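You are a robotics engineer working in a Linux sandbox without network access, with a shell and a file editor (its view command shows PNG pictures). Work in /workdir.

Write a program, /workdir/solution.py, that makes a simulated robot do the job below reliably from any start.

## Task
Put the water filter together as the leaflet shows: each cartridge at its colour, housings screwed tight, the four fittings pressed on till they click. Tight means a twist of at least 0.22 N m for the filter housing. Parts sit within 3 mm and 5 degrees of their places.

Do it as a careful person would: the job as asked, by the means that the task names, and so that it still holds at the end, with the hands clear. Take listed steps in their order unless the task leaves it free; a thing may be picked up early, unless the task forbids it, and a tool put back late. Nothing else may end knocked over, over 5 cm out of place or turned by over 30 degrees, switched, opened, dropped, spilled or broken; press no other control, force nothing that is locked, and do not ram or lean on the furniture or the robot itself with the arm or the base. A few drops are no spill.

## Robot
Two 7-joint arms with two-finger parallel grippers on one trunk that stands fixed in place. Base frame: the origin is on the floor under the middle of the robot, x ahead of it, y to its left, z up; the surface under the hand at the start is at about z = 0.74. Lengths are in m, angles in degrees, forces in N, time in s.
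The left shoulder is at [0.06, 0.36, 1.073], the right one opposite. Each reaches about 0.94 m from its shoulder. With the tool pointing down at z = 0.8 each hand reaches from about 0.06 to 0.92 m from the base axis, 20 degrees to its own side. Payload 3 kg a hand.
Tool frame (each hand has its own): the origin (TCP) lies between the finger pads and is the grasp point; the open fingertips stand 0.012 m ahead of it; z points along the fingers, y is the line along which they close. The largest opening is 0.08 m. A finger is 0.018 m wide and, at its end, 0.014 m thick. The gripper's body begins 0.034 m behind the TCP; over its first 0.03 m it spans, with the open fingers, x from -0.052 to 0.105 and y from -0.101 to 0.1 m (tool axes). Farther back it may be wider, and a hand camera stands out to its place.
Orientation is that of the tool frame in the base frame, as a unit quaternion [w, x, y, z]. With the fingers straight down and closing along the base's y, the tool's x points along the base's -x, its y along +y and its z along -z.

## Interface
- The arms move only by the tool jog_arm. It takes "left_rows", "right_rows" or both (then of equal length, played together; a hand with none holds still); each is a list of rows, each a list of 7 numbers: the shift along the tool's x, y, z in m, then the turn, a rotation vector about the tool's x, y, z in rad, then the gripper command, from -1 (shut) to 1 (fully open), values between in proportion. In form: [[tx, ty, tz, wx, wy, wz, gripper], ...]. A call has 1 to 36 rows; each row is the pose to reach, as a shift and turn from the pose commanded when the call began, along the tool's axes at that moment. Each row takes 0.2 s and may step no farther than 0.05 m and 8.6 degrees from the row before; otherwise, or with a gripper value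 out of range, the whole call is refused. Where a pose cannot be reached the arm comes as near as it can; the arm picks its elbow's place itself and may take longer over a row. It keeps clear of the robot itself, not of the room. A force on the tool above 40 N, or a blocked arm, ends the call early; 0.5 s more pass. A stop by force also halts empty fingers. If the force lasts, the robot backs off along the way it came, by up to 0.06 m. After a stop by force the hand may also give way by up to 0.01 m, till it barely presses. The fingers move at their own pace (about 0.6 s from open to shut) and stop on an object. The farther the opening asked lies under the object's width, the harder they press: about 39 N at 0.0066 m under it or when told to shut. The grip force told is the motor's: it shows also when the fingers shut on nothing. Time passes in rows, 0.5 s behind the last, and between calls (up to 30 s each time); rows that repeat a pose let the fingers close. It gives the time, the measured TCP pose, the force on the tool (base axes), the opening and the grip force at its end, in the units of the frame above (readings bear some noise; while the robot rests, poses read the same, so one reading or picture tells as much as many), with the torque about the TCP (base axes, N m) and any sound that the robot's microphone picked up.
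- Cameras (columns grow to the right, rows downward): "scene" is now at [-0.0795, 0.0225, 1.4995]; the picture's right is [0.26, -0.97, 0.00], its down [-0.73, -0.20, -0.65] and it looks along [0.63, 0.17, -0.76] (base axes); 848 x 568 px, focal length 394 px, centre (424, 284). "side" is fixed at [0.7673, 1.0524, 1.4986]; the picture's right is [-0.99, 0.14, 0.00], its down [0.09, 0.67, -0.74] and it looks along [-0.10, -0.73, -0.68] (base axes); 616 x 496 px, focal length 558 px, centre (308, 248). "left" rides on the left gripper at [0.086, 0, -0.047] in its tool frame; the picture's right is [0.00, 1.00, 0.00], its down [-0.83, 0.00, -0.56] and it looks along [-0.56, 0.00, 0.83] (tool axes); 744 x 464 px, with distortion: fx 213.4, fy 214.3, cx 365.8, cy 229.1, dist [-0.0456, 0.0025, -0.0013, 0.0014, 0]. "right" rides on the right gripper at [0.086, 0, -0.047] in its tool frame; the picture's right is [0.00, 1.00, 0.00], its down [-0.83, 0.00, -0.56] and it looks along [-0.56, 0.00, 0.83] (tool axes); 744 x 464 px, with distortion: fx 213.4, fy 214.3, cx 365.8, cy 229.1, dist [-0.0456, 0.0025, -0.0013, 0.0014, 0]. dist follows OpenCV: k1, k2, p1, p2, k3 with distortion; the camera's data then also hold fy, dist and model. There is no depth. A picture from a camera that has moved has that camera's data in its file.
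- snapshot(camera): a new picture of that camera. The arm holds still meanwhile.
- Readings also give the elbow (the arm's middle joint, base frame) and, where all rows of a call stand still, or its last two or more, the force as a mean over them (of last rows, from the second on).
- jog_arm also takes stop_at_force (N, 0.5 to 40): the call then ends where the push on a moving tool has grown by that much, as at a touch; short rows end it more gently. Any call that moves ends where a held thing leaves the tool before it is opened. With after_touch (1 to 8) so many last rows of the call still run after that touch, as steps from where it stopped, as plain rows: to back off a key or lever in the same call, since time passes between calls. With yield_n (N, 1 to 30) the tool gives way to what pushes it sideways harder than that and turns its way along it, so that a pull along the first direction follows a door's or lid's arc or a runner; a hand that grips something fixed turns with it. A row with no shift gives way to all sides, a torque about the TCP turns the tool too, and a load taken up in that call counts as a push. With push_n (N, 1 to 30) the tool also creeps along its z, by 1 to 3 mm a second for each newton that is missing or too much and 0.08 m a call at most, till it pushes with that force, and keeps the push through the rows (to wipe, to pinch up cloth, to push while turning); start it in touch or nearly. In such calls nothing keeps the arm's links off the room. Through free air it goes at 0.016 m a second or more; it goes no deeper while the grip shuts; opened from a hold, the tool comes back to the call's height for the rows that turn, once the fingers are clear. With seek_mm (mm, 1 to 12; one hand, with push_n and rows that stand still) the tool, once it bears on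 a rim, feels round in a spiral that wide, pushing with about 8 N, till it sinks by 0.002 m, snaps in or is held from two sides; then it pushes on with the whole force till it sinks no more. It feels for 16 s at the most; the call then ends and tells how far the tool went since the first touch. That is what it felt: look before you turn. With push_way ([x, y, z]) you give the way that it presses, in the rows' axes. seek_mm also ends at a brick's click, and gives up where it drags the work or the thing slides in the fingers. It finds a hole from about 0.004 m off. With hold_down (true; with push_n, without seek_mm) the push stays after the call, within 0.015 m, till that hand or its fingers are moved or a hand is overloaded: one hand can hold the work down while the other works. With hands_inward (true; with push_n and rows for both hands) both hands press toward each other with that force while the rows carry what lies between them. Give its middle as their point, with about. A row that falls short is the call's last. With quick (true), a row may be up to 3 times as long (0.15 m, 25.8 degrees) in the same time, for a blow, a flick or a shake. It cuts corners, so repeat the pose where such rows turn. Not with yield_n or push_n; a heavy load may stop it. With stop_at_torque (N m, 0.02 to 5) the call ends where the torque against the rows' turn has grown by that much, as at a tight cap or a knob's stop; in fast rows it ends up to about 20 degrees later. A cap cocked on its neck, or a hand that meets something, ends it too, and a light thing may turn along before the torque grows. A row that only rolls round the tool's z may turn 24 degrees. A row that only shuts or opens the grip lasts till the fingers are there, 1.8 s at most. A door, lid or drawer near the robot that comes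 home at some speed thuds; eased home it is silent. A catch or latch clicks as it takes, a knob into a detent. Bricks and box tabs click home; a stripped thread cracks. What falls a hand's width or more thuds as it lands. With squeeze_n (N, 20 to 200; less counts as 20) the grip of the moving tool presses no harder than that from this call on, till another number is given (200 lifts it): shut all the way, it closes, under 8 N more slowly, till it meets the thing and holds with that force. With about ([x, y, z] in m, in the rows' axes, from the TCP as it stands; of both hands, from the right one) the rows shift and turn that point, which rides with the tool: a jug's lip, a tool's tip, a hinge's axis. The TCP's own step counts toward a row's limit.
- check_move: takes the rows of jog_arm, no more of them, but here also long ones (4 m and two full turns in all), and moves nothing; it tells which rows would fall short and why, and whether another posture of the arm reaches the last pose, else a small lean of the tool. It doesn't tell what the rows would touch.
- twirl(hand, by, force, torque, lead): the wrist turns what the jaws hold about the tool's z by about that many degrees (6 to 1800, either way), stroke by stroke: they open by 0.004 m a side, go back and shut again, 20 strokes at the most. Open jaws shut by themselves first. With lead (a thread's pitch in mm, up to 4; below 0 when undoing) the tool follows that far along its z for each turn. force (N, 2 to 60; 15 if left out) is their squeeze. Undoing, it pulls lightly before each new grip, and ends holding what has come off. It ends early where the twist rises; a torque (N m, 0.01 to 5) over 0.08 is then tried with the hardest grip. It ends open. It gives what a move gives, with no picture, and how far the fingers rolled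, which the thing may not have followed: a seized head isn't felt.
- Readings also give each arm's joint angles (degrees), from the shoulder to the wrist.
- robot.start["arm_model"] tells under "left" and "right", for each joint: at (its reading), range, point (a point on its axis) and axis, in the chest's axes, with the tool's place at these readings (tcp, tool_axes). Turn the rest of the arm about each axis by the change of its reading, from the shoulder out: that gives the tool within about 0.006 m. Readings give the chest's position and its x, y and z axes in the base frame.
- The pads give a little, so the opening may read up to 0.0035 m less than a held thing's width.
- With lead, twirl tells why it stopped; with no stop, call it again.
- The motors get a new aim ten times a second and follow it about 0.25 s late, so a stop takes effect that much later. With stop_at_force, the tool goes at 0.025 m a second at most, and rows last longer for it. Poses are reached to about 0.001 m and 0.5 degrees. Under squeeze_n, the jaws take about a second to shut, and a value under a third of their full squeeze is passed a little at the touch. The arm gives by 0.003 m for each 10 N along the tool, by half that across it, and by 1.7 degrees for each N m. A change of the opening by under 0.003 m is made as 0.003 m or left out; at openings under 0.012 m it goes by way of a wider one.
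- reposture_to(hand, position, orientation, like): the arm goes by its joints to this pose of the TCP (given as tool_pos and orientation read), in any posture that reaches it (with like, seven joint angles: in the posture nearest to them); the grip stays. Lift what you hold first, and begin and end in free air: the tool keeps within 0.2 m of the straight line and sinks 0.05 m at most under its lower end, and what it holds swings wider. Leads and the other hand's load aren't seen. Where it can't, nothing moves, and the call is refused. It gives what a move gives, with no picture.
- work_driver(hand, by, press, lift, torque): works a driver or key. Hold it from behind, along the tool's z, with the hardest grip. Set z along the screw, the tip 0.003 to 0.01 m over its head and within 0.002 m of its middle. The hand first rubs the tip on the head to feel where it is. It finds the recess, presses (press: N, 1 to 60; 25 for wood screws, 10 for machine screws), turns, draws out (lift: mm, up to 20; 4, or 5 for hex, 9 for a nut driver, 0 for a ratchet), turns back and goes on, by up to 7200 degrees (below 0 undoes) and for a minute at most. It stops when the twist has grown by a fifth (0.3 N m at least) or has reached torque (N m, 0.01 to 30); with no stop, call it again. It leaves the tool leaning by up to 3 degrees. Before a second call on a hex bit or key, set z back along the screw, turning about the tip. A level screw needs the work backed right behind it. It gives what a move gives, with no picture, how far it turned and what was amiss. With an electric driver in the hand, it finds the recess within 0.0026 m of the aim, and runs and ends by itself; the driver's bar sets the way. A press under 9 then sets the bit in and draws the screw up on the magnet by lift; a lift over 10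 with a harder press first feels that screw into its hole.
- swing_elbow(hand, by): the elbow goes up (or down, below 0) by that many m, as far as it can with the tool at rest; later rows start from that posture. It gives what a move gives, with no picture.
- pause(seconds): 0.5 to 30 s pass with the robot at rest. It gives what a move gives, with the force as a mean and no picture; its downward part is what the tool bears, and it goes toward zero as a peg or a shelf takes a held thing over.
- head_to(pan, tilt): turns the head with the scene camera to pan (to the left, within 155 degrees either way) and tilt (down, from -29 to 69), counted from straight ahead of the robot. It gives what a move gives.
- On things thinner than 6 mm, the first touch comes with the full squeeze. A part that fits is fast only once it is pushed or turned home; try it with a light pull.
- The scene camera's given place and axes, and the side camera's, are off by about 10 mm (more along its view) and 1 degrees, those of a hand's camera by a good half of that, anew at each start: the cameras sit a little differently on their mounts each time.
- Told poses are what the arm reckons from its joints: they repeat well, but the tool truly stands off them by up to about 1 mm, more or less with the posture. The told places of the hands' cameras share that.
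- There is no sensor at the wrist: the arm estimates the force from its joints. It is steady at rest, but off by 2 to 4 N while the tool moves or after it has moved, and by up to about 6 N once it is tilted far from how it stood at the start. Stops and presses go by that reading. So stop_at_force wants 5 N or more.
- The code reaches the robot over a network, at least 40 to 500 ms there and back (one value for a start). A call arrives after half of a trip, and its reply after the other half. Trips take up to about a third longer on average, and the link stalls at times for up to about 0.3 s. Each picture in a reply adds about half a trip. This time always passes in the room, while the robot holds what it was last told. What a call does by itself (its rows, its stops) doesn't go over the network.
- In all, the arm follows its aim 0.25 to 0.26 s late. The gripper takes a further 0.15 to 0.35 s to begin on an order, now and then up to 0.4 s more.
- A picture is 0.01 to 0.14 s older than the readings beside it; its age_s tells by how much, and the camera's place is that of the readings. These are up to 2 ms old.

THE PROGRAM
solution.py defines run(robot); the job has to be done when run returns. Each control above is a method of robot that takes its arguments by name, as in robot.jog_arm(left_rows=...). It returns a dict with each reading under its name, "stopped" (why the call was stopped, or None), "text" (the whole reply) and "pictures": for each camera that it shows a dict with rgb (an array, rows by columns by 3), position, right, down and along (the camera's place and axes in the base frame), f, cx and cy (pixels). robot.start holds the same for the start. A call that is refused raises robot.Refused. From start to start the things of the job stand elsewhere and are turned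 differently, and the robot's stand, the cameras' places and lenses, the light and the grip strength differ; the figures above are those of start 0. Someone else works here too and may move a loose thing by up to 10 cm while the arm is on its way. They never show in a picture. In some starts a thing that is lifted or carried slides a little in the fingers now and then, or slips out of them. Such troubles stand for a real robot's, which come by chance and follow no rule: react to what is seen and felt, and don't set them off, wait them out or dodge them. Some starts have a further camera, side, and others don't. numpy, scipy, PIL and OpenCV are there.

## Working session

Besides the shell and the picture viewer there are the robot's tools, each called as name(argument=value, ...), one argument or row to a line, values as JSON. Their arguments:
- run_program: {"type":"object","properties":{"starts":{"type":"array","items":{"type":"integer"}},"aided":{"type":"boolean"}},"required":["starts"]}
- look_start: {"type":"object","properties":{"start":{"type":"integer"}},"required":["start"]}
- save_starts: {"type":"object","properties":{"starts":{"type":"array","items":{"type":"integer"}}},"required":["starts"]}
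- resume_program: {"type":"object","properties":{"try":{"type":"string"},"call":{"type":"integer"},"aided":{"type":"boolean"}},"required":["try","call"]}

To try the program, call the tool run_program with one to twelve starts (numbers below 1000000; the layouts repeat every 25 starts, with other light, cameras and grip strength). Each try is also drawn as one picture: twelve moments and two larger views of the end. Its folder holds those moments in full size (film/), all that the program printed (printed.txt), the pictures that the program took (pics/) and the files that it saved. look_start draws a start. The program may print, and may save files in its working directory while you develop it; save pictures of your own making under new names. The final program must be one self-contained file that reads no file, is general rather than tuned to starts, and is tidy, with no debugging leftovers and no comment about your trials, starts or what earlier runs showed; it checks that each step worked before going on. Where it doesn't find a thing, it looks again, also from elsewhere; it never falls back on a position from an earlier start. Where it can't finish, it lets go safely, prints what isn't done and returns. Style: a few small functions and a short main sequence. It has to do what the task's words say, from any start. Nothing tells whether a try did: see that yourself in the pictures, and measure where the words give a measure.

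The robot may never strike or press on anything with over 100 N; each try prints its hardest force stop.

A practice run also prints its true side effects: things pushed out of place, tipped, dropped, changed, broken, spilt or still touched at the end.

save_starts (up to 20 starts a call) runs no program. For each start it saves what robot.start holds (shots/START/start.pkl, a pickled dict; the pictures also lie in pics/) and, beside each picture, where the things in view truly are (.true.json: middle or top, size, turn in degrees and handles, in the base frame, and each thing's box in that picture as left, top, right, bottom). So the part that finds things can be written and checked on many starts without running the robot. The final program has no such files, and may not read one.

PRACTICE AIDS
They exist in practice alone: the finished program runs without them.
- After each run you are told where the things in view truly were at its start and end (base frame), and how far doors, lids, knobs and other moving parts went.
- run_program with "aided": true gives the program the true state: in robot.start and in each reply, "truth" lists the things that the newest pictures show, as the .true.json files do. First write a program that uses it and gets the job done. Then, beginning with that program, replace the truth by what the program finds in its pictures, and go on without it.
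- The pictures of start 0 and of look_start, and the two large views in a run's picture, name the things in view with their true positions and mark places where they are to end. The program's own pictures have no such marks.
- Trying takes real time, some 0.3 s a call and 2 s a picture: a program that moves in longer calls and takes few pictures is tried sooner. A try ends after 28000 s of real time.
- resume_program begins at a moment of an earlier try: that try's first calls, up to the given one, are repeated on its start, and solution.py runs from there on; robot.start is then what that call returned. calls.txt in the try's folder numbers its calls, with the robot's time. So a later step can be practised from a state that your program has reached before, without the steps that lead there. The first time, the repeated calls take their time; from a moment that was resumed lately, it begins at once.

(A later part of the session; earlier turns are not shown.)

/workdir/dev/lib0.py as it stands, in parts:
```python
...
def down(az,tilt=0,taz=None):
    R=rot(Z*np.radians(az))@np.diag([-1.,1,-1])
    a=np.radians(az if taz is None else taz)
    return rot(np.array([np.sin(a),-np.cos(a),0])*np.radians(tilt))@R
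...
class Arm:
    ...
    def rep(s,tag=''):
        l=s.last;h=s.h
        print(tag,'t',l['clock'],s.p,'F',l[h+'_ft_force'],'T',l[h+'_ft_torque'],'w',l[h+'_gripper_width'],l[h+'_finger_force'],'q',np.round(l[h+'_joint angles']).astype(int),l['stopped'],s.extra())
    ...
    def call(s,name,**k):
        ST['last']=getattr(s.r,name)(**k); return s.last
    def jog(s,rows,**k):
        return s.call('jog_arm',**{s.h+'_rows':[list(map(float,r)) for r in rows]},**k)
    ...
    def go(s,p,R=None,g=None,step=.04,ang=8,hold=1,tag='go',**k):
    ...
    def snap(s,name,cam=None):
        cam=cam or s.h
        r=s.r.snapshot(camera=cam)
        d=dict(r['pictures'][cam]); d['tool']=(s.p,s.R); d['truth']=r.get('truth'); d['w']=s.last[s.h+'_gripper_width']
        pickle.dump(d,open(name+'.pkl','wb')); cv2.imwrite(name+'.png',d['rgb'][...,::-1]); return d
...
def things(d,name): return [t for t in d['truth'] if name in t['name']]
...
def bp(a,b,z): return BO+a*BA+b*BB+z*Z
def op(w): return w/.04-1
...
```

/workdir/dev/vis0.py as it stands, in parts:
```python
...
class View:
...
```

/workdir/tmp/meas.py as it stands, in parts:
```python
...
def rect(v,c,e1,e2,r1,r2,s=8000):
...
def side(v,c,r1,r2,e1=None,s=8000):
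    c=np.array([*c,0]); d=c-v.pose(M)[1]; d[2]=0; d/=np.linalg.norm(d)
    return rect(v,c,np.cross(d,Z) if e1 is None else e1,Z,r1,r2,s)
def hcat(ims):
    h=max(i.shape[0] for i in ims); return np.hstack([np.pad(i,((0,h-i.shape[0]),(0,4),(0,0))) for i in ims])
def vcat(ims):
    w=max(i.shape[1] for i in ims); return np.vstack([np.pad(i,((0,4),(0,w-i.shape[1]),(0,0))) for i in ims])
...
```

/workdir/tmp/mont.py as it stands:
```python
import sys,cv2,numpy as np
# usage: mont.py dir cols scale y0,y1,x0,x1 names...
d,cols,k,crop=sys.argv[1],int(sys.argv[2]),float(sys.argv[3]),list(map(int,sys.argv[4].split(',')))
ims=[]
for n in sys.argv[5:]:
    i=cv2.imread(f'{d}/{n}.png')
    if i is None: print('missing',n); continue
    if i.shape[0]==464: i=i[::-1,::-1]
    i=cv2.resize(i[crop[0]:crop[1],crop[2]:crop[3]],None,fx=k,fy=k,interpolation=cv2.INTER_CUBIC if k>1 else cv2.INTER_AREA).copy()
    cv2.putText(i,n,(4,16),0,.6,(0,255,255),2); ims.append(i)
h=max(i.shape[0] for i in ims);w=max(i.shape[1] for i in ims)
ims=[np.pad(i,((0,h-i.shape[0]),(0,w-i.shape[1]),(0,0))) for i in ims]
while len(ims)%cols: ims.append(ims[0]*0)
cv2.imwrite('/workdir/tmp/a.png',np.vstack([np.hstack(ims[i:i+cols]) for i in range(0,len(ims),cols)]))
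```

run_program(
  starts=[3,4,5],
  aided=true,
)

```text
start 3: the program ran to its end; ended at 86 s after 52 calls; force stops 1, the hardest at 40 N; side effects: none; picture: runs/011_start3/film.png
truly, at the start (base frame, m): filter base middle [0.657, 0.292, 0.765], turned -137.0 degrees; housing seal middle [0.641, 0.465, 0.758], turned -129.0 degrees; sediment cartridge middle [0.825, 0.506, 0.785], turned -142.0 degrees; housing seal middle [0.591, 0.402, 0.758], turned -129.0 degrees; carbon cartridge middle [0.894, 0.563, 0.785], turned -148.0 degrees; housing seal middle [0.542, 0.34, 0.758], turned -129.0 degrees; mineral cartridge middle [0.942, 0.522, 0.785], turned -149.0 degrees; filter housing middle [0.513, 0.091, 0.794], turned -153.0 degrees; filter housing middle [0.424, 0.155, 0.794], turned -162.0 degrees; filter housing middle [0.441, 0.004, 0.794], turned -133.0 degrees; spout middle [0.792, 0.672, 0.801], turned -130.0 degrees; tap knob middle [0.702, 0.533, 0.758], turned -130.0 degrees; inlet elbow middle [0.764, 0.617, 0.766], turned -130.0 degrees; drain stopper middle [0.734, 0.571, 0.762], turned -130.0 degrees; feeder leaflet middle [0.651, -0.015, 0.873], turned 45.0 degrees; seal board middle [0.592, 0.402, 0.749], turned -128.0 degrees
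truly, at the end (base frame, m): filter base middle [0.657, 0.292, 0.765], turned -137.0 degrees; housing seal middle [0.642, 0.466, 0.758], turned -124.0 degrees; sediment cartridge middle [0.825, 0.506, 0.785], turned -142.0 degrees; housing seal middle [0.589, 0.4, 0.758], turned -125.0 degrees; carbon cartridge middle [0.894, 0.563, 0.785], turned -148.0 degrees; housing seal middle [0.543, 0.341, 0.758], turned -127.0 degrees; mineral cartridge middle [0.942, 0.522, 0.785], turned -149.0 degrees; filter housing middle [0.513, 0.091, 0.794], turned -153.0 degrees; filter housing middle [0.424, 0.155, 0.794], turned -162.0 degrees; filter housing middle [0.441, 0.004, 0.794], turned -133.0 degrees; spout middle [0.792, 0.672, 0.801], turned -130.0 degrees; tap knob middle [0.702, 0.533, 0.758], turned -130.0 degrees; inlet elbow middle [0.764, 0.617, 0.766], turned -130.0 degrees; drain stopper middle [0.734, 0.571, 0.762], turned -130.0 degrees; seal board middle [0.592, 0.403, 0.749], turned -128.0 degrees; fittings board middle [0.753, 0.594, 0.751], turned -130.0 degrees
0 a 10.1 w 0.0562 0.1 [-0.2  0.8  6.3] 0 [0.057, 0.057, 0.004]
0 b 12.2 w 0.0562 0.0 [-0.4  1.1 13.7] 0 [0.057, 0.057, 0.004]
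0 c 14.2 w 0.0562 0.1 [-0.1  0.6 53.9] 0 [0.057, 0.057, 0.004]
0 d 17.2 w 0.0562 0.0 [ -0.2 -98.6  53.7] 0 [0.057, 0.057, 0.004]
0 e 18.8 w 0.0562 0.1 [-0.1  0.7 53.8] 0 [0.057, 0.057, 0.004]
0 f 27.6 w 0.0562 0.1 [ 0.1  0.8 53.8] 0 [0.057, 0.057, 0.004]
1 a 37.3 w 0.0543 0.3 [-1.6  1.6  5.3] 0 [0.057, 0.057, 0.004]
1 b 39.3 w 0.0543 0.1 [ 0.7  1.  12.8] 0 [0.057, 0.057, 0.004]
1 c 41.4 w 0.0543 0.0 [ 1.6 -0.5 53. ] 5 [0.057, 0.057, 0.004]
1 d 44.4 w 0.0543 0.1 [  8.1 -18.7  53.2] 0 [0.057, 0.057, 0.004]
1 e 46.0 w 0.0543 0.1 [ 1.7 -0.1 53. ] 5 [0.057, 0.057, 0.004]
1 f 54.8 w 0.0543 0.1 [ 1.6 -0.4 52.9] 5 [0.057, 0.057, 0.004]
2 a 64.3 w 0.0534 0.8 [-0.   0.6  5.4] 0 [0.057, 0.057, 0.004]
2 b 66.3 w 0.0534 0.1 [ 0.6  0.9 13.7] 0 [0.057, 0.057, 0.004]
2 c 68.3 w 0.0534 0.1 [ 0.4  1.9 54. ] 0 [0.057, 0.057, 0.004]
2 d 71.3 w 0.0534 0.1 [  9.3 -24.3  53.2] 11 [0.057, 0.057, 0.004]
2 e 72.9 w 0.0534 0.1 [ 0.9  1.6 53.8] 0 [0.057, 0.057, 0.004]
2 f 81.7 w 0.0534 0.1 [ 0.8  1.2 53.7] 0 [0.057, 0.057, 0.004]

start 4: the program ran to its end; ended at 82 s after 52 calls; force stops 2, the hardest at 157 N; side effects: none; picture: runs/011_start4/film.png
truly, at the start (base frame, m): filter base middle [0.655, 0.279, 0.765], turned -134.0 degrees; housing seal middle [0.595, 0.393, 0.758], turned -141.0 degrees; sediment cartridge middle [0.856, 0.453, 0.785], turned -137.0 degrees; housing seal middle [0.533, 0.342, 0.758], turned -141.0 degrees; carbon cartridge middle [0.936, 0.608, 0.785], turned -128.0 degrees; housing seal middle [0.472, 0.291, 0.758], turned -141.0 degrees; mineral cartridge middle [0.878, 0.513, 0.785], turned -124.0 degrees; filter housing middle [0.496, 0.091, 0.794], turned -142.0 degrees; filter housing middle [0.427, 0.203, 0.794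], turned -110.0 degrees; filter housing middle [0.4, 0.005, 0.794], turned -140.0 degrees; spout middle [0.826, 0.679, 0.801], turned -137.0 degrees; tap knob middle [0.719, 0.552, 0.758], turned -137.0 degrees; inlet elbow middle [0.791, 0.628, 0.766], turned -137.0 degrees; drain stopper middle [0.755, 0.586, 0.762], turned -137.0 degrees; feeder leaflet middle [0.651, -0.015, 0.873], turned 45.0 degrees; seal board middle [0.534, 0.342, 0.749], turned -140.0 degrees
truly, at the end (base frame, m): filter base middle [0.655, 0.279, 0.765], turned -134.0 degrees; housing seal middle [0.594, 0.393, 0.758], turned -141.0 degrees; sediment cartridge middle [0.856, 0.453, 0.785], turned -137.0 degrees; housing seal middle [0.538, 0.349, 0.758], turned -153.0 degrees; carbon cartridge middle [0.936, 0.608, 0.785], turned -128.0 degrees; housing seal middle [0.473, 0.292, 0.758], turned -141.0 degrees; mineral cartridge middle [0.878, 0.513, 0.785], turned -124.0 degrees; filter housing middle [0.496, 0.091, 0.794], turned -142.0 degrees; filter housing middle [0.427, 0.203, 0.794], turned -110.0 degrees; filter housing middle [0.4, 0.005, 0.794], turned -140.0 degrees; spout middle [0.826, 0.679, 0.801], turned -137.0 degrees; tap knob middle [0.719, 0.552, 0.758], turned -137.0 degrees; inlet elbow middle [0.791, 0.628, 0.766], turned -137.0 degrees; drain stopper middle [0.755, 0.586, 0.762], turned -137.0 degrees; seal board middle [0.535, 0.343, 0.749], turned -140.0 degrees; feeder leaflet middle [0.652, -0.022, 0.873], turned 47.0 degrees
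0 a 9.1 w 0.0565 0.0 [-0.8  0.1  5.4] 0 [0.057, 0.057, 0.004]
0 b 10.9 w 0.0565 0.0 [-0.6 -0.1 13.6] 0 [0.057, 0.057, 0.004]
0 c 12.8 w 0.0565 0.0 [-1.1 -0.1 53.9] 0 [0.057, 0.057, 0.004]
0 d 15.6 w 0.0565 0.0 [  -0.9 -100.2   53.9] 0 [0.057, 0.057, 0.004]
0 e 17.1 w 0.0565 0.1 [-1.1  0.6 54.5] 0 [0.057, 0.057, 0.004]
0 f 25.7 w 0.0565 0.1 [-1.2  0.1 54.5] 0 [0.057, 0.057, 0.004]
1 a 35.0 w 0.0544 0.9 [0.1 0.  5.2] 0 [0.057, 0.057, 0.004]
1 b 36.8 w 0.0547 0.3 [-0.  -0.1  5.9] 0 [0.057, 0.057, 0.004]
1 c 38.7 w 0.0547 1.5 [ 0.4 -0.2  8.3] 0 [0.057, 0.057, 0.004]
1 d 41.6 w 0.0547 1.1 [-0.2 -0.1  9.7] 0 [0.057, 0.057, 0.004]
1 e 43.0 w 0.0547 0.9 [ 0.3  0.1 11. ] 0 [0.057, 0.057, 0.004]
1 f 51.7 w 0.0544 0.0 [-1.8  0.6 53. ] 0 [0.057, 0.057, 0.004]
2 a 60.8 w 0.0533 0.0 [-0.4  1.8 55.6] 0 [0.057, 0.057, 0.004]
2 b 62.7 w 0.0533 0.2 [-0.1  1.7 63.1] 0 [0.057, 0.057, 0.004]
2 c 64.5 w 0.0533 0.1 [ -0.6   2.1 103.5] 0 [0.057, 0.057, 0.004]
2 d 67.6 w 0.0533 0.0 [ -6.4 -11.7 103.7] 13 [0.057, 0.057, 0.004]
2 e 69.0 w 0.0533 0.1 [ -0.4   2.1 103.5] 0 [0.057, 0.057, 0.004]
2 f 77.7 w 0.0533 0.1 [ -0.4   1.6 103.4] 0 [0.057, 0.057, 0.004]

start 5: the program ran to its end; ended at 91 s after 52 calls; force stops 2, the hardest at 76 N; side effects: none; picture: runs/011_start5/film.png
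truly, at the start (base frame, m): filter base middle [0.664, 0.286, 0.765], turned -139.0 degrees; housing seal middle [0.638, 0.451, 0.758], turned -132.0 degrees; sediment cartridge middle [0.776, 0.502, 0.785], turned -131.0 degrees; housing seal middle [0.585, 0.391, 0.758], turned -132.0 degrees; carbon cartridge middle [0.827, 0.557, 0.785], turned -149.0 degrees; housing seal middle [0.533, 0.33, 0.758], turned -132.0 degrees; mineral cartridge middle [0.911, 0.506, 0.785], turned -134.0 degrees; filter housing middle [0.51, 0.055, 0.794], turned -138.0 degrees; filter housing middle [0.45, 0.139, 0.794], turned -105.0 degrees; filter housing middle [0.369, 0.063, 0.794], turned -128.0 degrees; spout middle [0.793, 0.672, 0.801], turned -131.0 degrees; tap knob middle [0.699, 0.536, 0.758], turned -131.0 degrees; inlet elbow middle [0.764, 0.618, 0.766], turned -131.0 degrees; drain stopper middle [0.732, 0.573, 0.762], turned -131.0 degrees; feeder leaflet middle [0.651, -0.015, 0.873], turned 45.0 degrees; feeder flower middle [0.689, -0.216, 0.763], turned 45.0 degrees
truly, at the end (base frame, m): filter base middle [0.664, 0.286, 0.765], turned -139.0 degrees; housing seal middle [0.631, 0.446, 0.757], turned -122.0 degrees; sediment cartridge middle [0.776, 0.502, 0.785], turned -131.0 degrees; housing seal middle [0.586, 0.388, 0.758], turned -131.0 degrees; carbon cartridge middle [0.827, 0.557, 0.785], turned -149.0 degrees; housing seal middle [0.534, 0.331, 0.758], turned -130.0 degrees; mineral cartridge middle [0.911, 0.506, 0.785], turned -134.0 degrees; filter housing middle [0.51, 0.055, 0.794], turned -138.0 degrees; filter housing middle [0.45, 0.139, 0.794], turned -105.0 degrees; filter housing middle [0.369, 0.063, 0.794], turned -128.0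 degrees; spout middle [0.793, 0.672, 0.801], turned -131.0 degrees; tap knob middle [0.699, 0.536, 0.758], turned -131.0 degrees; inlet elbow middle [0.764, 0.618, 0.766], turned -131.0 degrees; drain stopper middle [0.732, 0.573, 0.762], turned -131.0 degrees; seal board middle [0.587, 0.39, 0.749], turned -131.0 degrees; fittings board middle [0.752, 0.596, 0.751], turned -131.0 degrees
0 a 11.6 w 0.0564 0.0 [0.2 0.1 5.4] 0 [0.057, 0.057, 0.004]
0 b 13.7 w 0.0545 0.5 [ 0.1  0.2 13.5] 0 [0.057, 0.057, 0.004]
0 c 15.9 w 0.0545 0.1 [-0.8 -1.2 53.4] 0 [0.057, 0.057, 0.004]
0 d 19.0 w 0.0545 0.2 [  -2.1 -100.6   53.4] 0 [0.057, 0.057, 0.004]
0 e 20.7 w 0.0545 0.2 [-2.1 -0.6 53.8] 0 [0.057, 0.057, 0.004]
0 f 29.6 w 0.0545 0.1 [-1.6 -0.5 53.4] 0 [0.057, 0.057, 0.004]
1 a 39.8 w 0.0547 0.6 [-1.8 -0.3  5.8] 0 [0.057, 0.057, 0.004]
1 b 42.4 w 0.0542 0.0 [-1.4 -0.3 12.7] 1 [0.057, 0.057, 0.004]
1 c 44.5 w 0.0542 0.1 [-2.3 -0.2 53.3] 2 [0.057, 0.057, 0.004]
1 d 47.7 w 0.0542 0.1 [  4.6 -26.8  54.6] 14 [0.057, 0.057, 0.004]
1 e 49.4 w 0.0542 0.1 [-2.7 -0.4 53.3] 2 [0.057, 0.057, 0.004]
1 f 58.3 w 0.0542 0.1 [-3.  -0.5 53.4] 2 [0.057, 0.057, 0.004]
2 a 69.2 w 0.0558 12.6 [-0.5  0.4  5.6] 1 [0.057, 0.057, 0.004]
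2 b 70.4 w 0.0523 0.6 [-0.2  0.5  9.2] 0 [0.057, 0.057, 0.004]
2 c 72.5 w 0.0519 0.0 [ 0.8 -0.7 48.8] 0 [0.057, 0.057, 0.004]
2 d 75.7 w 0.0519 0.0 [  3.8 -22.1  49.3] 2 [0.057, 0.057, 0.004]
2 e 77.4 w 0.0519 0.0 [ 0.8 -0.6 49.5] 0 [0.057, 0.057, 0.004]
2 f 86.3 w 0.0519 0.0 [ 0.6 -0.9 49.3] 0 [0.057, 0.057, 0.004]
```

```bash
cd /workdir; for s in 3 4 5; do echo == $s; grep -n -i -E "stop|force" runs/011_start$s/calls.txt | cut -c1-300; done; head -8 runs/011_start4/calls.txt | cut -c1-250
```

```text
== 3
== 4
== 5
1 3.0 s jog_arm
2 5.1 s jog_arm
3 6.8 s jog_arm
4 9.1 s jog_arm
5 9.1 s snapshot
6 10.9 s jog_arm
7 11.0 s snapshot
8 12.8 s jog_arm
```

View /workdir/runs/011_start4/film.png

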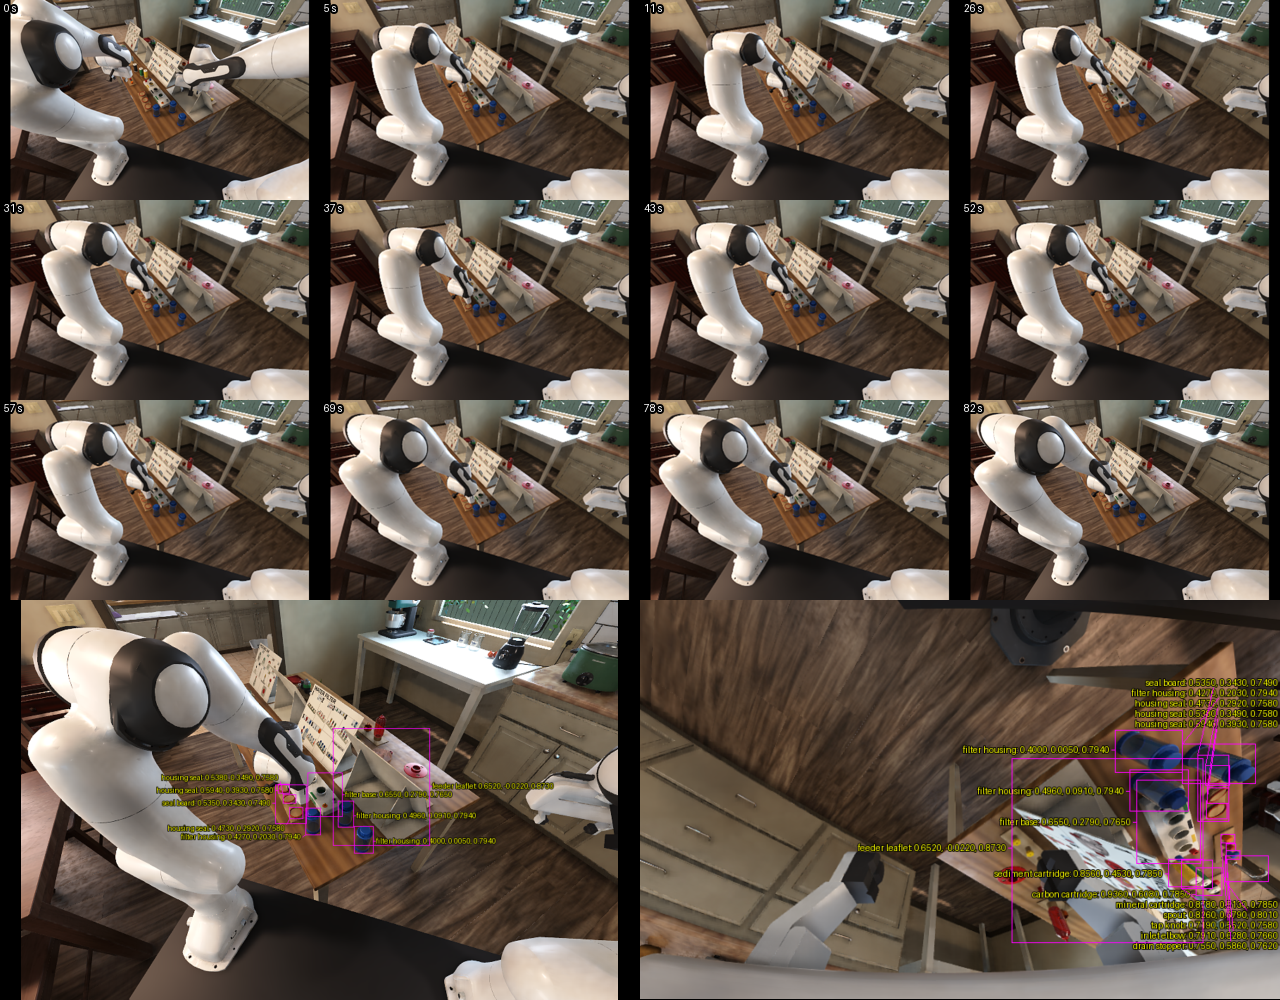

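```bash
cd /workdir; cat > tmp/r3.py <<'E'
import sys; sys.path.insert(0,'dev'); sys.path.insert(0,'tmp')
from ring import *
ims=[]
for n in ('008_start3/s0c','008_start3/s1a','008_start3/s1c'):
    v=View(f'runs/{n}.pkl')
    ims.append(side(v,(.6403,.4649),(-.035,.035),(.73,.785),None,9000))
v=View('runs/008_start3/s0c.pkl')
b=[rect(v,(.6403,.4649,z),-np.array([1,1,0])/2**.5,np.array([1,-1,0])/2**.5,(-.035,.035),(-.035,.035),9000) for z in (.756,.758)]
v=View('runs/008_start3/s1a.pkl')
b+=[rect(v,(.6403,.4649,z),-np.array([1,1,0])/2**.5,np.array([1,-1,0])/2**.5,(-.035,.035),(-.035,.035),9000) for z in (.758,)]
cv2.imwrite('tmp/a.png',vcat([hcat(ims),hcat(b)]))
E
python tmp/r3.py
```

```text
(no output)
```

View /workdir/tmp/a.png

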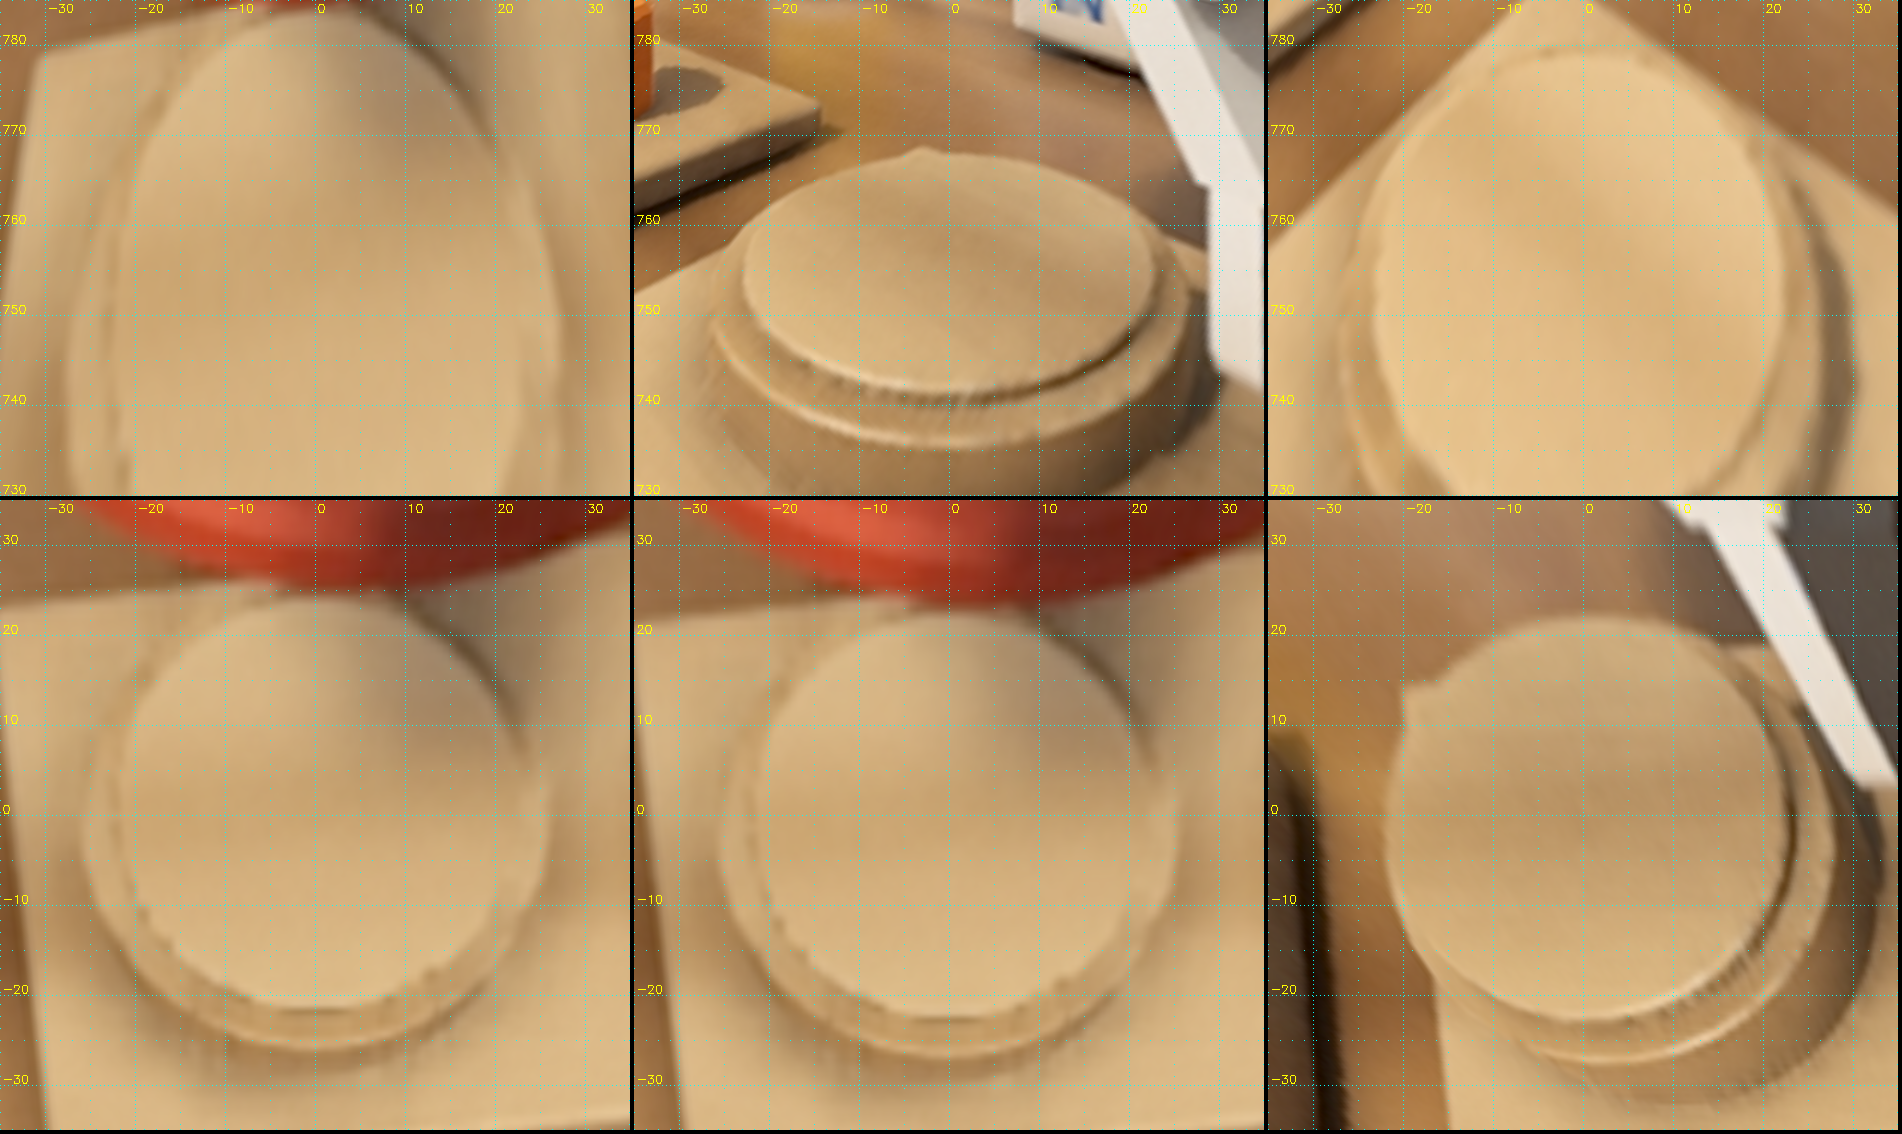

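```bash
cd /workdir; cat > dev/e8.py <<'E'
def run(robot):
    L=Arm(robot,'left'); Rr=Arm(robot,'right')
    Rr.go(Rr.p+Z*.08); Rr.go(np.array([.35,-.40,1.15]),down(0))
    seals=[(.6403,.4649),(.5905,.4024),(.5412,.3398)]
    for i,(s,th) in enumerate(zip(seals,(25,15,0))):
        R=down(45,th,-45)
        def show(tag):
            d=L.snap(f's{i}{tag}')
            t=min(things(d,'housing seal'),key=lambda t:np.linalg.norm(np.array(t['centre'])-L.p))
            print('  >>',i,tag,np.round(np.array([U,V,Z])@(np.array(t['centre'])-L.p-.0095*R[:,2])*1000,1),t['tilt'],t['centre'])
        T=np.array([*s,.7583])+.0261*V; p=T-.0095*R[:,2]
        L.go(p+Z*.05,R,g=op(.013),hold=3); L.go(p+Z*.01,R,step=.02)
        L.go(p,R,step=.003,hold=2,stop_at_force=7); show('a')
        L.jog([[0,0,0,0,0,0,-1]],squeeze_n=20); L.g=-1; L.rep('close'); show('b')
        L.go(L.p+Z*.06,R,step=.01); show('c')
        L.call('pause',seconds=8)
        q=bp(.088*(1-i),0,.791)+.0261*V-.0095*R[:,2]
        L.go(q+Z*.015,R,step=.03,hold=2); show('d')
        L.go(q-Z*.003,R,step=.003,stop_at_force=6); show('e')
        L.go(L.p,R,g=op(.013),hold=4,tag='open'); show('f')
        L.go(L.p+Z*.04,R); show('g')
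E
cat dev/lib0.py dev/e8.py > solution.py
```

```text
(no output)
```

run_program(
  starts=[3],
  aided=true,
)

```text
start 3: the program ran to its end; ended at 84 s after 53 calls; force stops 1, the hardest at 40 N; side effects: none; picture: runs/012_start3/film.png
truly, at the start (base frame, m): filter base middle [0.657, 0.292, 0.765], turned -137.0 degrees; housing seal middle [0.641, 0.465, 0.758], turned -129.0 degrees; sediment cartridge middle [0.825, 0.506, 0.785], turned -142.0 degrees; housing seal middle [0.591, 0.402, 0.758], turned -129.0 degrees; carbon cartridge middle [0.894, 0.563, 0.785], turned -148.0 degrees; housing seal middle [0.542, 0.34, 0.758], turned -129.0 degrees; mineral cartridge middle [0.942, 0.522, 0.785], turned -149.0 degrees; filter housing middle [0.513, 0.091, 0.794], turned -153.0 degrees; filter housing middle [0.424, 0.155, 0.794], turned -162.0 degrees; filter housing middle [0.441, 0.004, 0.794], turned -133.0 degrees; spout middle [0.792, 0.672, 0.801], turned -130.0 degrees; tap knob middle [0.702, 0.533, 0.758], turned -130.0 degrees; inlet elbow middle [0.764, 0.617, 0.766], turned -130.0 degrees; drain stopper middle [0.734, 0.571, 0.762], turned -130.0 degrees; feeder leaflet middle [0.651, -0.015, 0.873], turned 45.0 degrees; seal board middle [0.592, 0.402, 0.749], turned -128.0 degrees
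truly, at the end (base frame, m): filter base middle [0.657, 0.292, 0.765], turned -137.0 degrees; housing seal middle [0.724, 0.355, 0.789], turned -128.0 degrees; sediment cartridge middle [0.825, 0.506, 0.785], turned -142.0 degrees; housing seal middle [0.659, 0.295, 0.789], turned -128.0 degrees; carbon cartridge middle [0.894, 0.563, 0.785], turned -148.0 degrees; housing seal middle [0.595, 0.235, 0.789], turned -129.0 degrees; mineral cartridge middle [0.942, 0.522, 0.785], turned -149.0 degrees; filter housing middle [0.513, 0.091, 0.794], turned -153.0 degrees; filter housing middle [0.424, 0.155, 0.794], turned -162.0 degrees; filter housing middle [0.441, 0.004, 0.794], turned -133.0 degrees; spout middle [0.792, 0.672, 0.801], turned -130.0 degrees; tap knob middle [0.702, 0.533, 0.758], turned -130.0 degrees; inlet elbow middle [0.764, 0.617, 0.766], turned -130.0 degrees; drain stopper middle [0.734, 0.571, 0.762], turned -130.0 degrees; seal board middle [0.591, 0.403, 0.749], turned -128.0 degrees; feeder leaflet middle [0.651, -0.015, 0.873], turned 45.0 degrees
.659, 0.295, 0.791]
open err 0.0001 0.24 t 56.6 [0.6382 0.3145 0.8002] F [0.3, 0.2, 1.0] T [-0.02, -0.12, -0.21] w 0.0127 0.1 q [ 10  30  -3 125  40  17  14] None []
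  >> 1 f [  0.9 -26.   -2. ] 1 [0.659, 0.295, 0.789]
go err 0.0004 0.24 t 58.1 [0.6381 0.3147 0.8399] F [0.8, 1.7, 2.0] T [-0.25, 0.02, -0.22] w 0.0127 0.1 q [ 12  24  -6 127  36  21  19] None []
  >> 1 g [  0.8 -26.2 -41.7] 1 [0.659, 0.295, 0.789]
go err 0.0007 0.23 t 60.3 [0.5227 0.358  0.8185] F [0.9, 2.3, 2.2] T [-0.21, -0.01, 0.07] w 0.0127 0.0 q [ 24  17 -21 144  15  22  34] None []
go err 0.0004 0.26 t 61.7 [0.5226 0.3581 0.7775] F [1.3, 1.2, 0.7] T [-0.07, 0.14, -0.27] w 0.0127 0.0 q [ 19  23 -15 142  22  16  29] None []
go err 0.0019 0.26 t 63.5 [0.5228 0.3577 0.7696] F [-1.5, -0.3, 3.6] T [-0.08, -0.09, -0.1] w 0.0127 0.0 q [ 19  25 -14 142  22  16  29] None []
  >> 2 a [  1.1 -24.7  -2.1] 0 [0.541, 0.341, 0.758]
close t 65.6 [0.5233 0.3581 0.7696] F [-0.3, 0.2, 3.9] T [-0.05, 0.0, -0.07] w 0.0044 20.0 q [ 18  25 -14 142  23  15  29] None []
  >> 2 b [  0.4 -26.   -1.1] 0 [0.542, 0.34, 0.759]
go err 0.0018 0.08 t 67.8 [0.5225 0.358  0.828 ] F [1.0, 2.3, 1.7] T [-0.16, -0.08, -0.05] w 0.0046 20.9 q [ 24  15 -21 144  14  23  35] None []
  >> 2 c [  0.4 -25.8  -1.5] 0 [0.541, 0.34, 0.817]
go err 0.0009 0.16 t 78.4 [0.5762 0.2529 0.8147] F [0.8, 0.2, 0.4] T [-0.05, -0.05, -0.16] w 0.0046 21.2 q [ 30  24 -17 131  15  27  46] None []
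  >> 2 d [  0.6 -26.   -1.2] 0 [0.595, 0.235, 0.804]
go err 0.0040 0.16 t 80.5 [0.5762 0.2526 0.8015] F [1.1, 1.3, 2.2] T [-0.16, 0.07, -0.09] w 0.0046 20.6 q [ 29  26 -16 131  16  25  45] stopped in row 7 (left hand): the force on the tool passed its limit at 40 N (the readings are from after the stop); the commanded pose is now the measured one ['stops so far: 1, the hardest at 40 N', 'stopped in row 7 (left hand): the force on the tool passed its limit at 40 N (the readings are from after the stop); the commanded pose is now the measured one']
  >> 2 e [  0.8 -25.7  -1. ] 0 [0.595, 0.235, 0.791]
open err 0.0002 0.16 t 82.2 [0.5764 0.2527 0.8014] F [1.1, 1.3, 2.3] T [-0.17, 0.07, -0.08] w 0.0125 0.1 q [ 29  26 -16 131  16  25  45] None ['stops so far: 1, the hardest at 40 N']
  >> 2 f [  0.6 -25.7  -2.9] 0 [0.595, 0.235, 0.789]
go err 0.0003 0.14 t 83.7 [0.5765 0.2525 0.8412] F [0.7, 2.4, 0.2] T [-0.15, 0.01, -0.14] w 0.0125 0.1 q [ 31  20 -18 132  13  30  48] None ['stops so far: 1, the hardest at 40 N']
  >> 2 g [  0.7 -25.5 -42.7] 0 [0.595, 0.235, 0.789]
```

```bash
cd /workdir; head -34 runs/012_start3/printed.txt | cut -c1-175; python tmp/mont.py runs/012_start3 4 1.3 60,330,210,550 s0a s0c s0e s0g s1a s1c s1e s1g s2a s2c s2e s2g
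```

```text
go err 0.0006 0.00 t 1.4 [0.5417 0.0301 1.1184] F [-0.2, 1.0, -1.4] T [0.07, -0.01, 0.06] w 0.08 0.1 q [34 11  5 97 -1 72 40] None []
go err 0.0008 0.11 t 4.7 [ 0.35   -0.4003  1.1493] F [0.3, 0.6, -1.9] T [0.03, -0.07, 0.08] w 0.08 0.0 q [ 16 -52 -17 149 -14  82   7] None []
go err 0.0006 0.25 t 7.7 [0.6186 0.4864 0.8166] F [1.1, -1.3, -0.5] T [0.11, -0.12, -0.16] w 0.0135 0.0 q [-14  27   0 125  57  26 -20] None []
go err 0.0005 0.42 t 8.9 [0.6193 0.4862 0.7773] F [2.3, -1.0, 1.0] T [0.21, 0.22, -0.18] w 0.0135 0.1 q [-15  33   2 122  62  22 -26] None []
go err 0.0005 0.30 t 10.7 [0.6194 0.486  0.7668] F [0.5, 0.2, 0.9] T [0.06, -0.01, -0.2] w 0.0135 0.1 q [-16  34   3 121  63  22 -27] None []
  >> 0 a [  0.4 -26.1  -0.2] 0 [0.641, 0.465, 0.758]
close t 13.1 [0.6195 0.4862 0.7669] F [1.1, 0.8, 0.2] T [-0.18, -0.09, -0.12] w 0.0047 21.0 q [-16  34   3 121  62  23 -26] None []
  >> 0 b [  0.2 -26.2  -0.3] 0 [0.641, 0.465, 0.758]
go err 0.0007 0.21 t 15.4 [0.6188 0.4862 0.8268] F [0.9, 1.7, 1.3] T [-0.16, -0.01, -0.44] w 0.0047 21.3 q [-13  26   0 125  56  26 -19] None []
  >> 0 c [  1.4 -26.   -0.2] 0 [0.641, 0.466, 0.818]
go err 0.0007 0.21 t 26.2 [0.7011 0.3757 0.814 ] F [0.7, -0.6, 0.4] T [0.15, 0.02, -0.08] w 0.0047 21.3 q [ -3  35   1 114  52  22  -4] None []
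  >> 0 d [  0.8 -26.1   0.6] 0 [0.723, 0.355, 0.806]
go err 0.0022 0.47 t 28.9 [0.7017 0.3761 0.7988] F [0.7, -0.6, 1.6] T [0.18, -0.04, -0.2] w 0.0047 20.9 q [ -3  37   2 112  52  21  -4] stopped in row 7 (left hand): the force
  >> 0 e [  1.6 -26.   -0.2] 0 [0.724, 0.356, 0.79]
open err 0.0001 0.21 t 30.7 [0.7016 0.3762 0.7988] F [-0.1, -0.5, 1.4] T [0.13, 0.02, -0.06] w 0.0127 0.1 q [ -3  37   2 112  53  21  -5] None []
  >> 0 f [  0.8 -26.8  -1.2] 0 [0.724, 0.355, 0.789]
go err 0.0004 0.16 t 32.1 [0.7013 0.376  0.8386] F [2.0, -0.4, 0.8] T [0.02, -0.03, -0.2] w 0.0127 0.0 q [ -2  32   0 115  50  24  -1] None []
  >> 0 g [  1.2 -26.9 -41. ] 0 [0.724, 0.355, 0.789]
go err 0.0013 0.35 t 34.3 [0.571  0.4237 0.8178] F [1.9, 1.5, 1.9] T [-0.06, 0.09, -0.18] w 0.0127 0.0 q [  0  21  -5 136  45  18  -2] None []
go err 0.0008 0.20 t 35.9 [0.5706 0.4219 0.7778] F [0.9, 2.0, 1.0] T [-0.33, 0.05, -0.21] w 0.0127 0.1 q [ -4  27   0 134  51  15  -8] None []
go err 0.0008 0.24 t 37.8 [0.5699 0.4233 0.7675] F [2.0, 0.6, 2.3] T [-0.09, 0.07, -0.21] w 0.0127 0.1 q [ -5  29   1 133  53  14 -10] None []
  >> 1 a [ -0.1 -27.5  -0.3] 0 [0.591, 0.402, 0.758]
close t 39.2 [0.5698 0.4228 0.7681] F [-0.2, 0.5, 3.0] T [0.06, 0.0, -0.11] w 0.0047 21.7 q [ -5  29   1 133  53  14 -10] None []
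  >> 1 b [  1.  -26.5  -0.9] 0 [0.591, 0.403, 0.758]
go err 0.0009 0.32 t 41.6 [0.57   0.4224 0.8273] F [2.8, 0.5, 0.7] T [-0.14, 0.16, -0.18] w 0.0047 21.0 q [  0  19  -5 137  43  19   0] None []
  >> 1 c [  1.1 -26.1  -0.1] 0 [0.591, 0.403, 0.818]
go err 0.0006 0.24 t 52.4 [0.6387 0.3151 0.8153] F [0.8, 1.3, 1.3] T [-0.05, 0.04, -0.19] w 0.0047 21.0 q [ 11  28  -5 125  38  19  16] None []
  >> 1 d [  0.1 -26.1  -0.1] 1 [0.659, 0.295, 0.806]
go err 0.0030 0.35 t 54.8 [0.6383 0.3145 0.8002] F [0.9, 0.6, 1.0] T [-0.03, 0.07, -0.19] w 0.0047 20.7 q [ 10  30  -4 125  39  18  15] stopped in row 8 (left hand): the force
  >> 1 e [  0.8 -26.   -0. ] 1 [0.659, 0.295, 0.791]
open err 0.0001 0.24 t 56.6 [0.6382 0.3145 0.8002] F [0.3, 0.2, 1.0] T [-0.02, -0.12, -0.21] w 0.0127 0.1 q [ 10  30  -3 125  40  17  14] None []
  >> 1 f [  0.9 -26.   -2. ] 1 [0.659, 0.295, 0.789]
go err 0.0004 0.24 t 58.1 [0.6381 0.3147 0.8399] F [0.8, 1.7, 2.0] T [-0.25, 0.02, -0.22] w 0.0127 0.1 q [ 12  24  -6 127  36  21  19] None []
  >> 1 g [  0.8 -26.2 -41.7] 1 [0.659, 0.295, 0.789]
```

View /workdir/tmp/a.png

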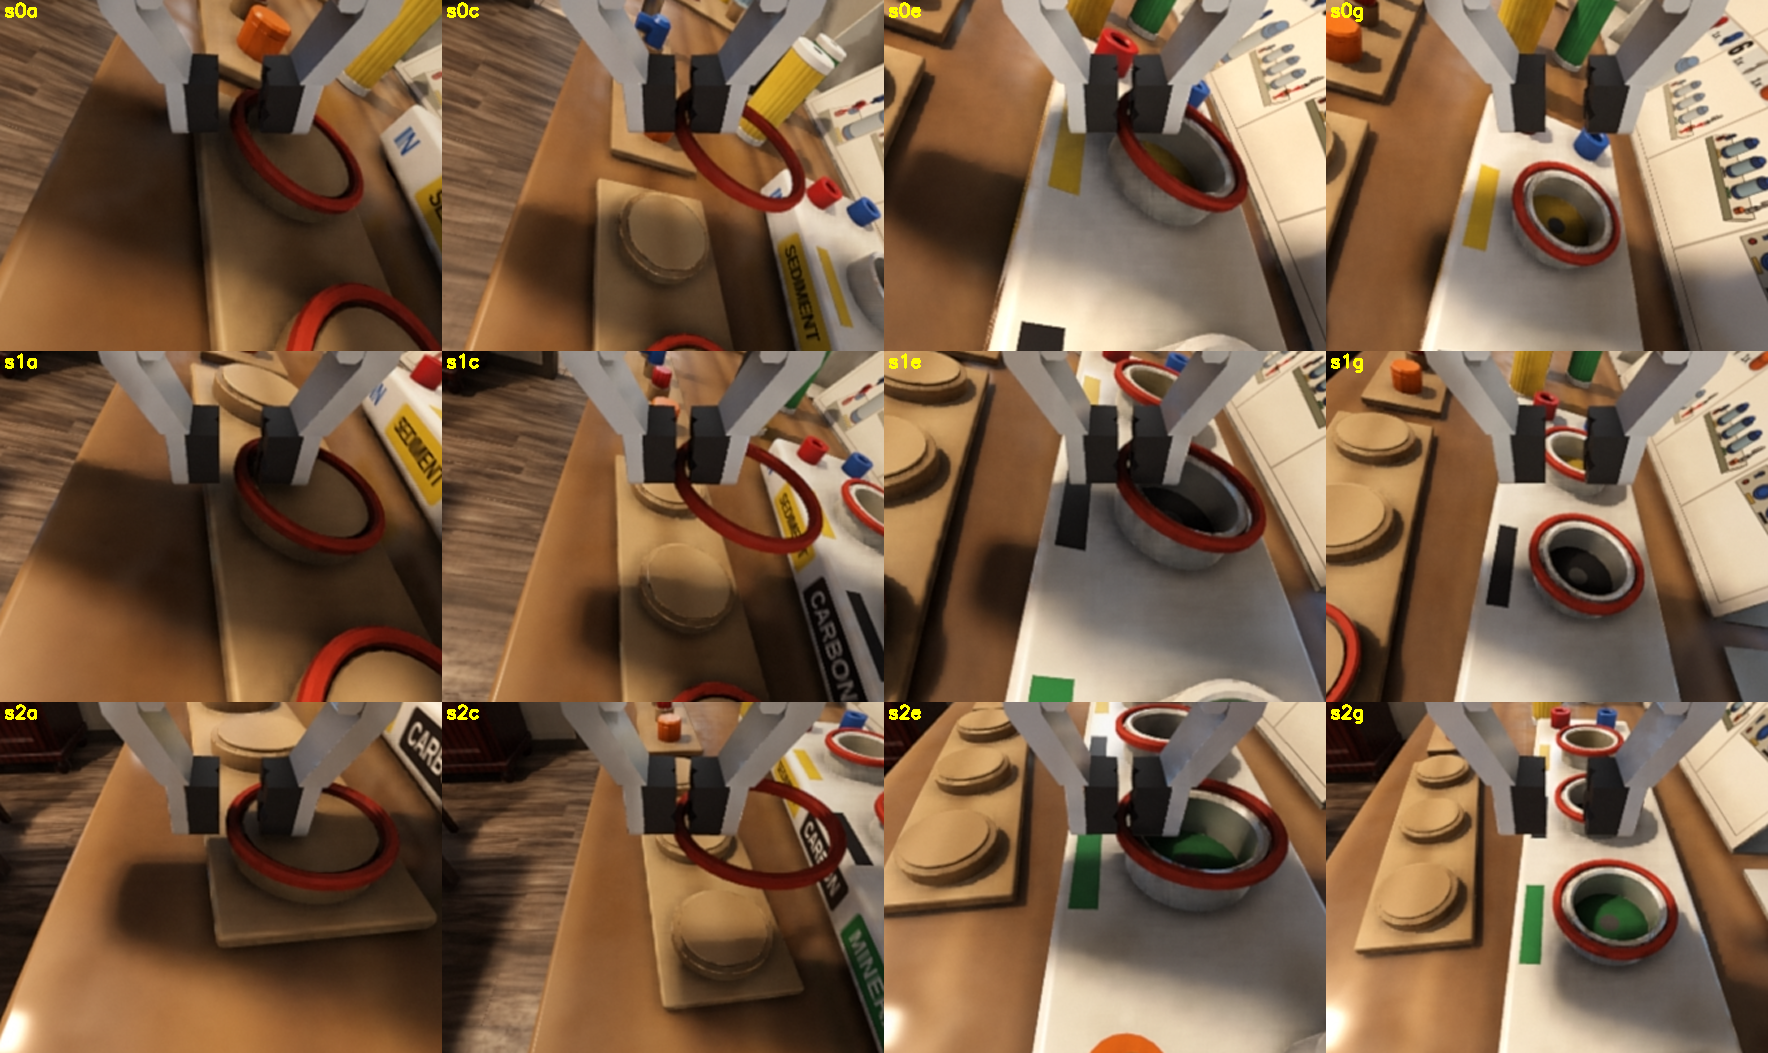

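```bash
cd /workdir; cat > dev/e9.py <<'E'
def run(robot):
    L=Arm(robot,'left')
    for i in (2,1,0):
        def show(tag):
            d=L.snap(f's{i}{tag}')
            t=min(things(d,'housing seal'),key=lambda t:np.linalg.norm(np.array(t['centre'])-L.p))
            print('  >>',i,tag,t['tilt'],t['centre'],t['foot_top_z'])
        R=down(-45 if i!=1 else 45)
        c=bp(.088*(1-i),0,0)
        L.go(c+Z*.83,R,g=op(.0495),hold=3); L.go(c+Z*.807,R,step=.01,hold=2); show('a')
        for k,z in enumerate((.800,.796,.790)):
            L.go(c+Z*z,R,step=.002,hold=3,stop_at_force=25); show('bcd'[k])
        L.go(c+Z*.83,R,step=.01); show('e')
E
cat dev/lib0.py dev/e9.py > solution.py
```

```text
(no output)
```

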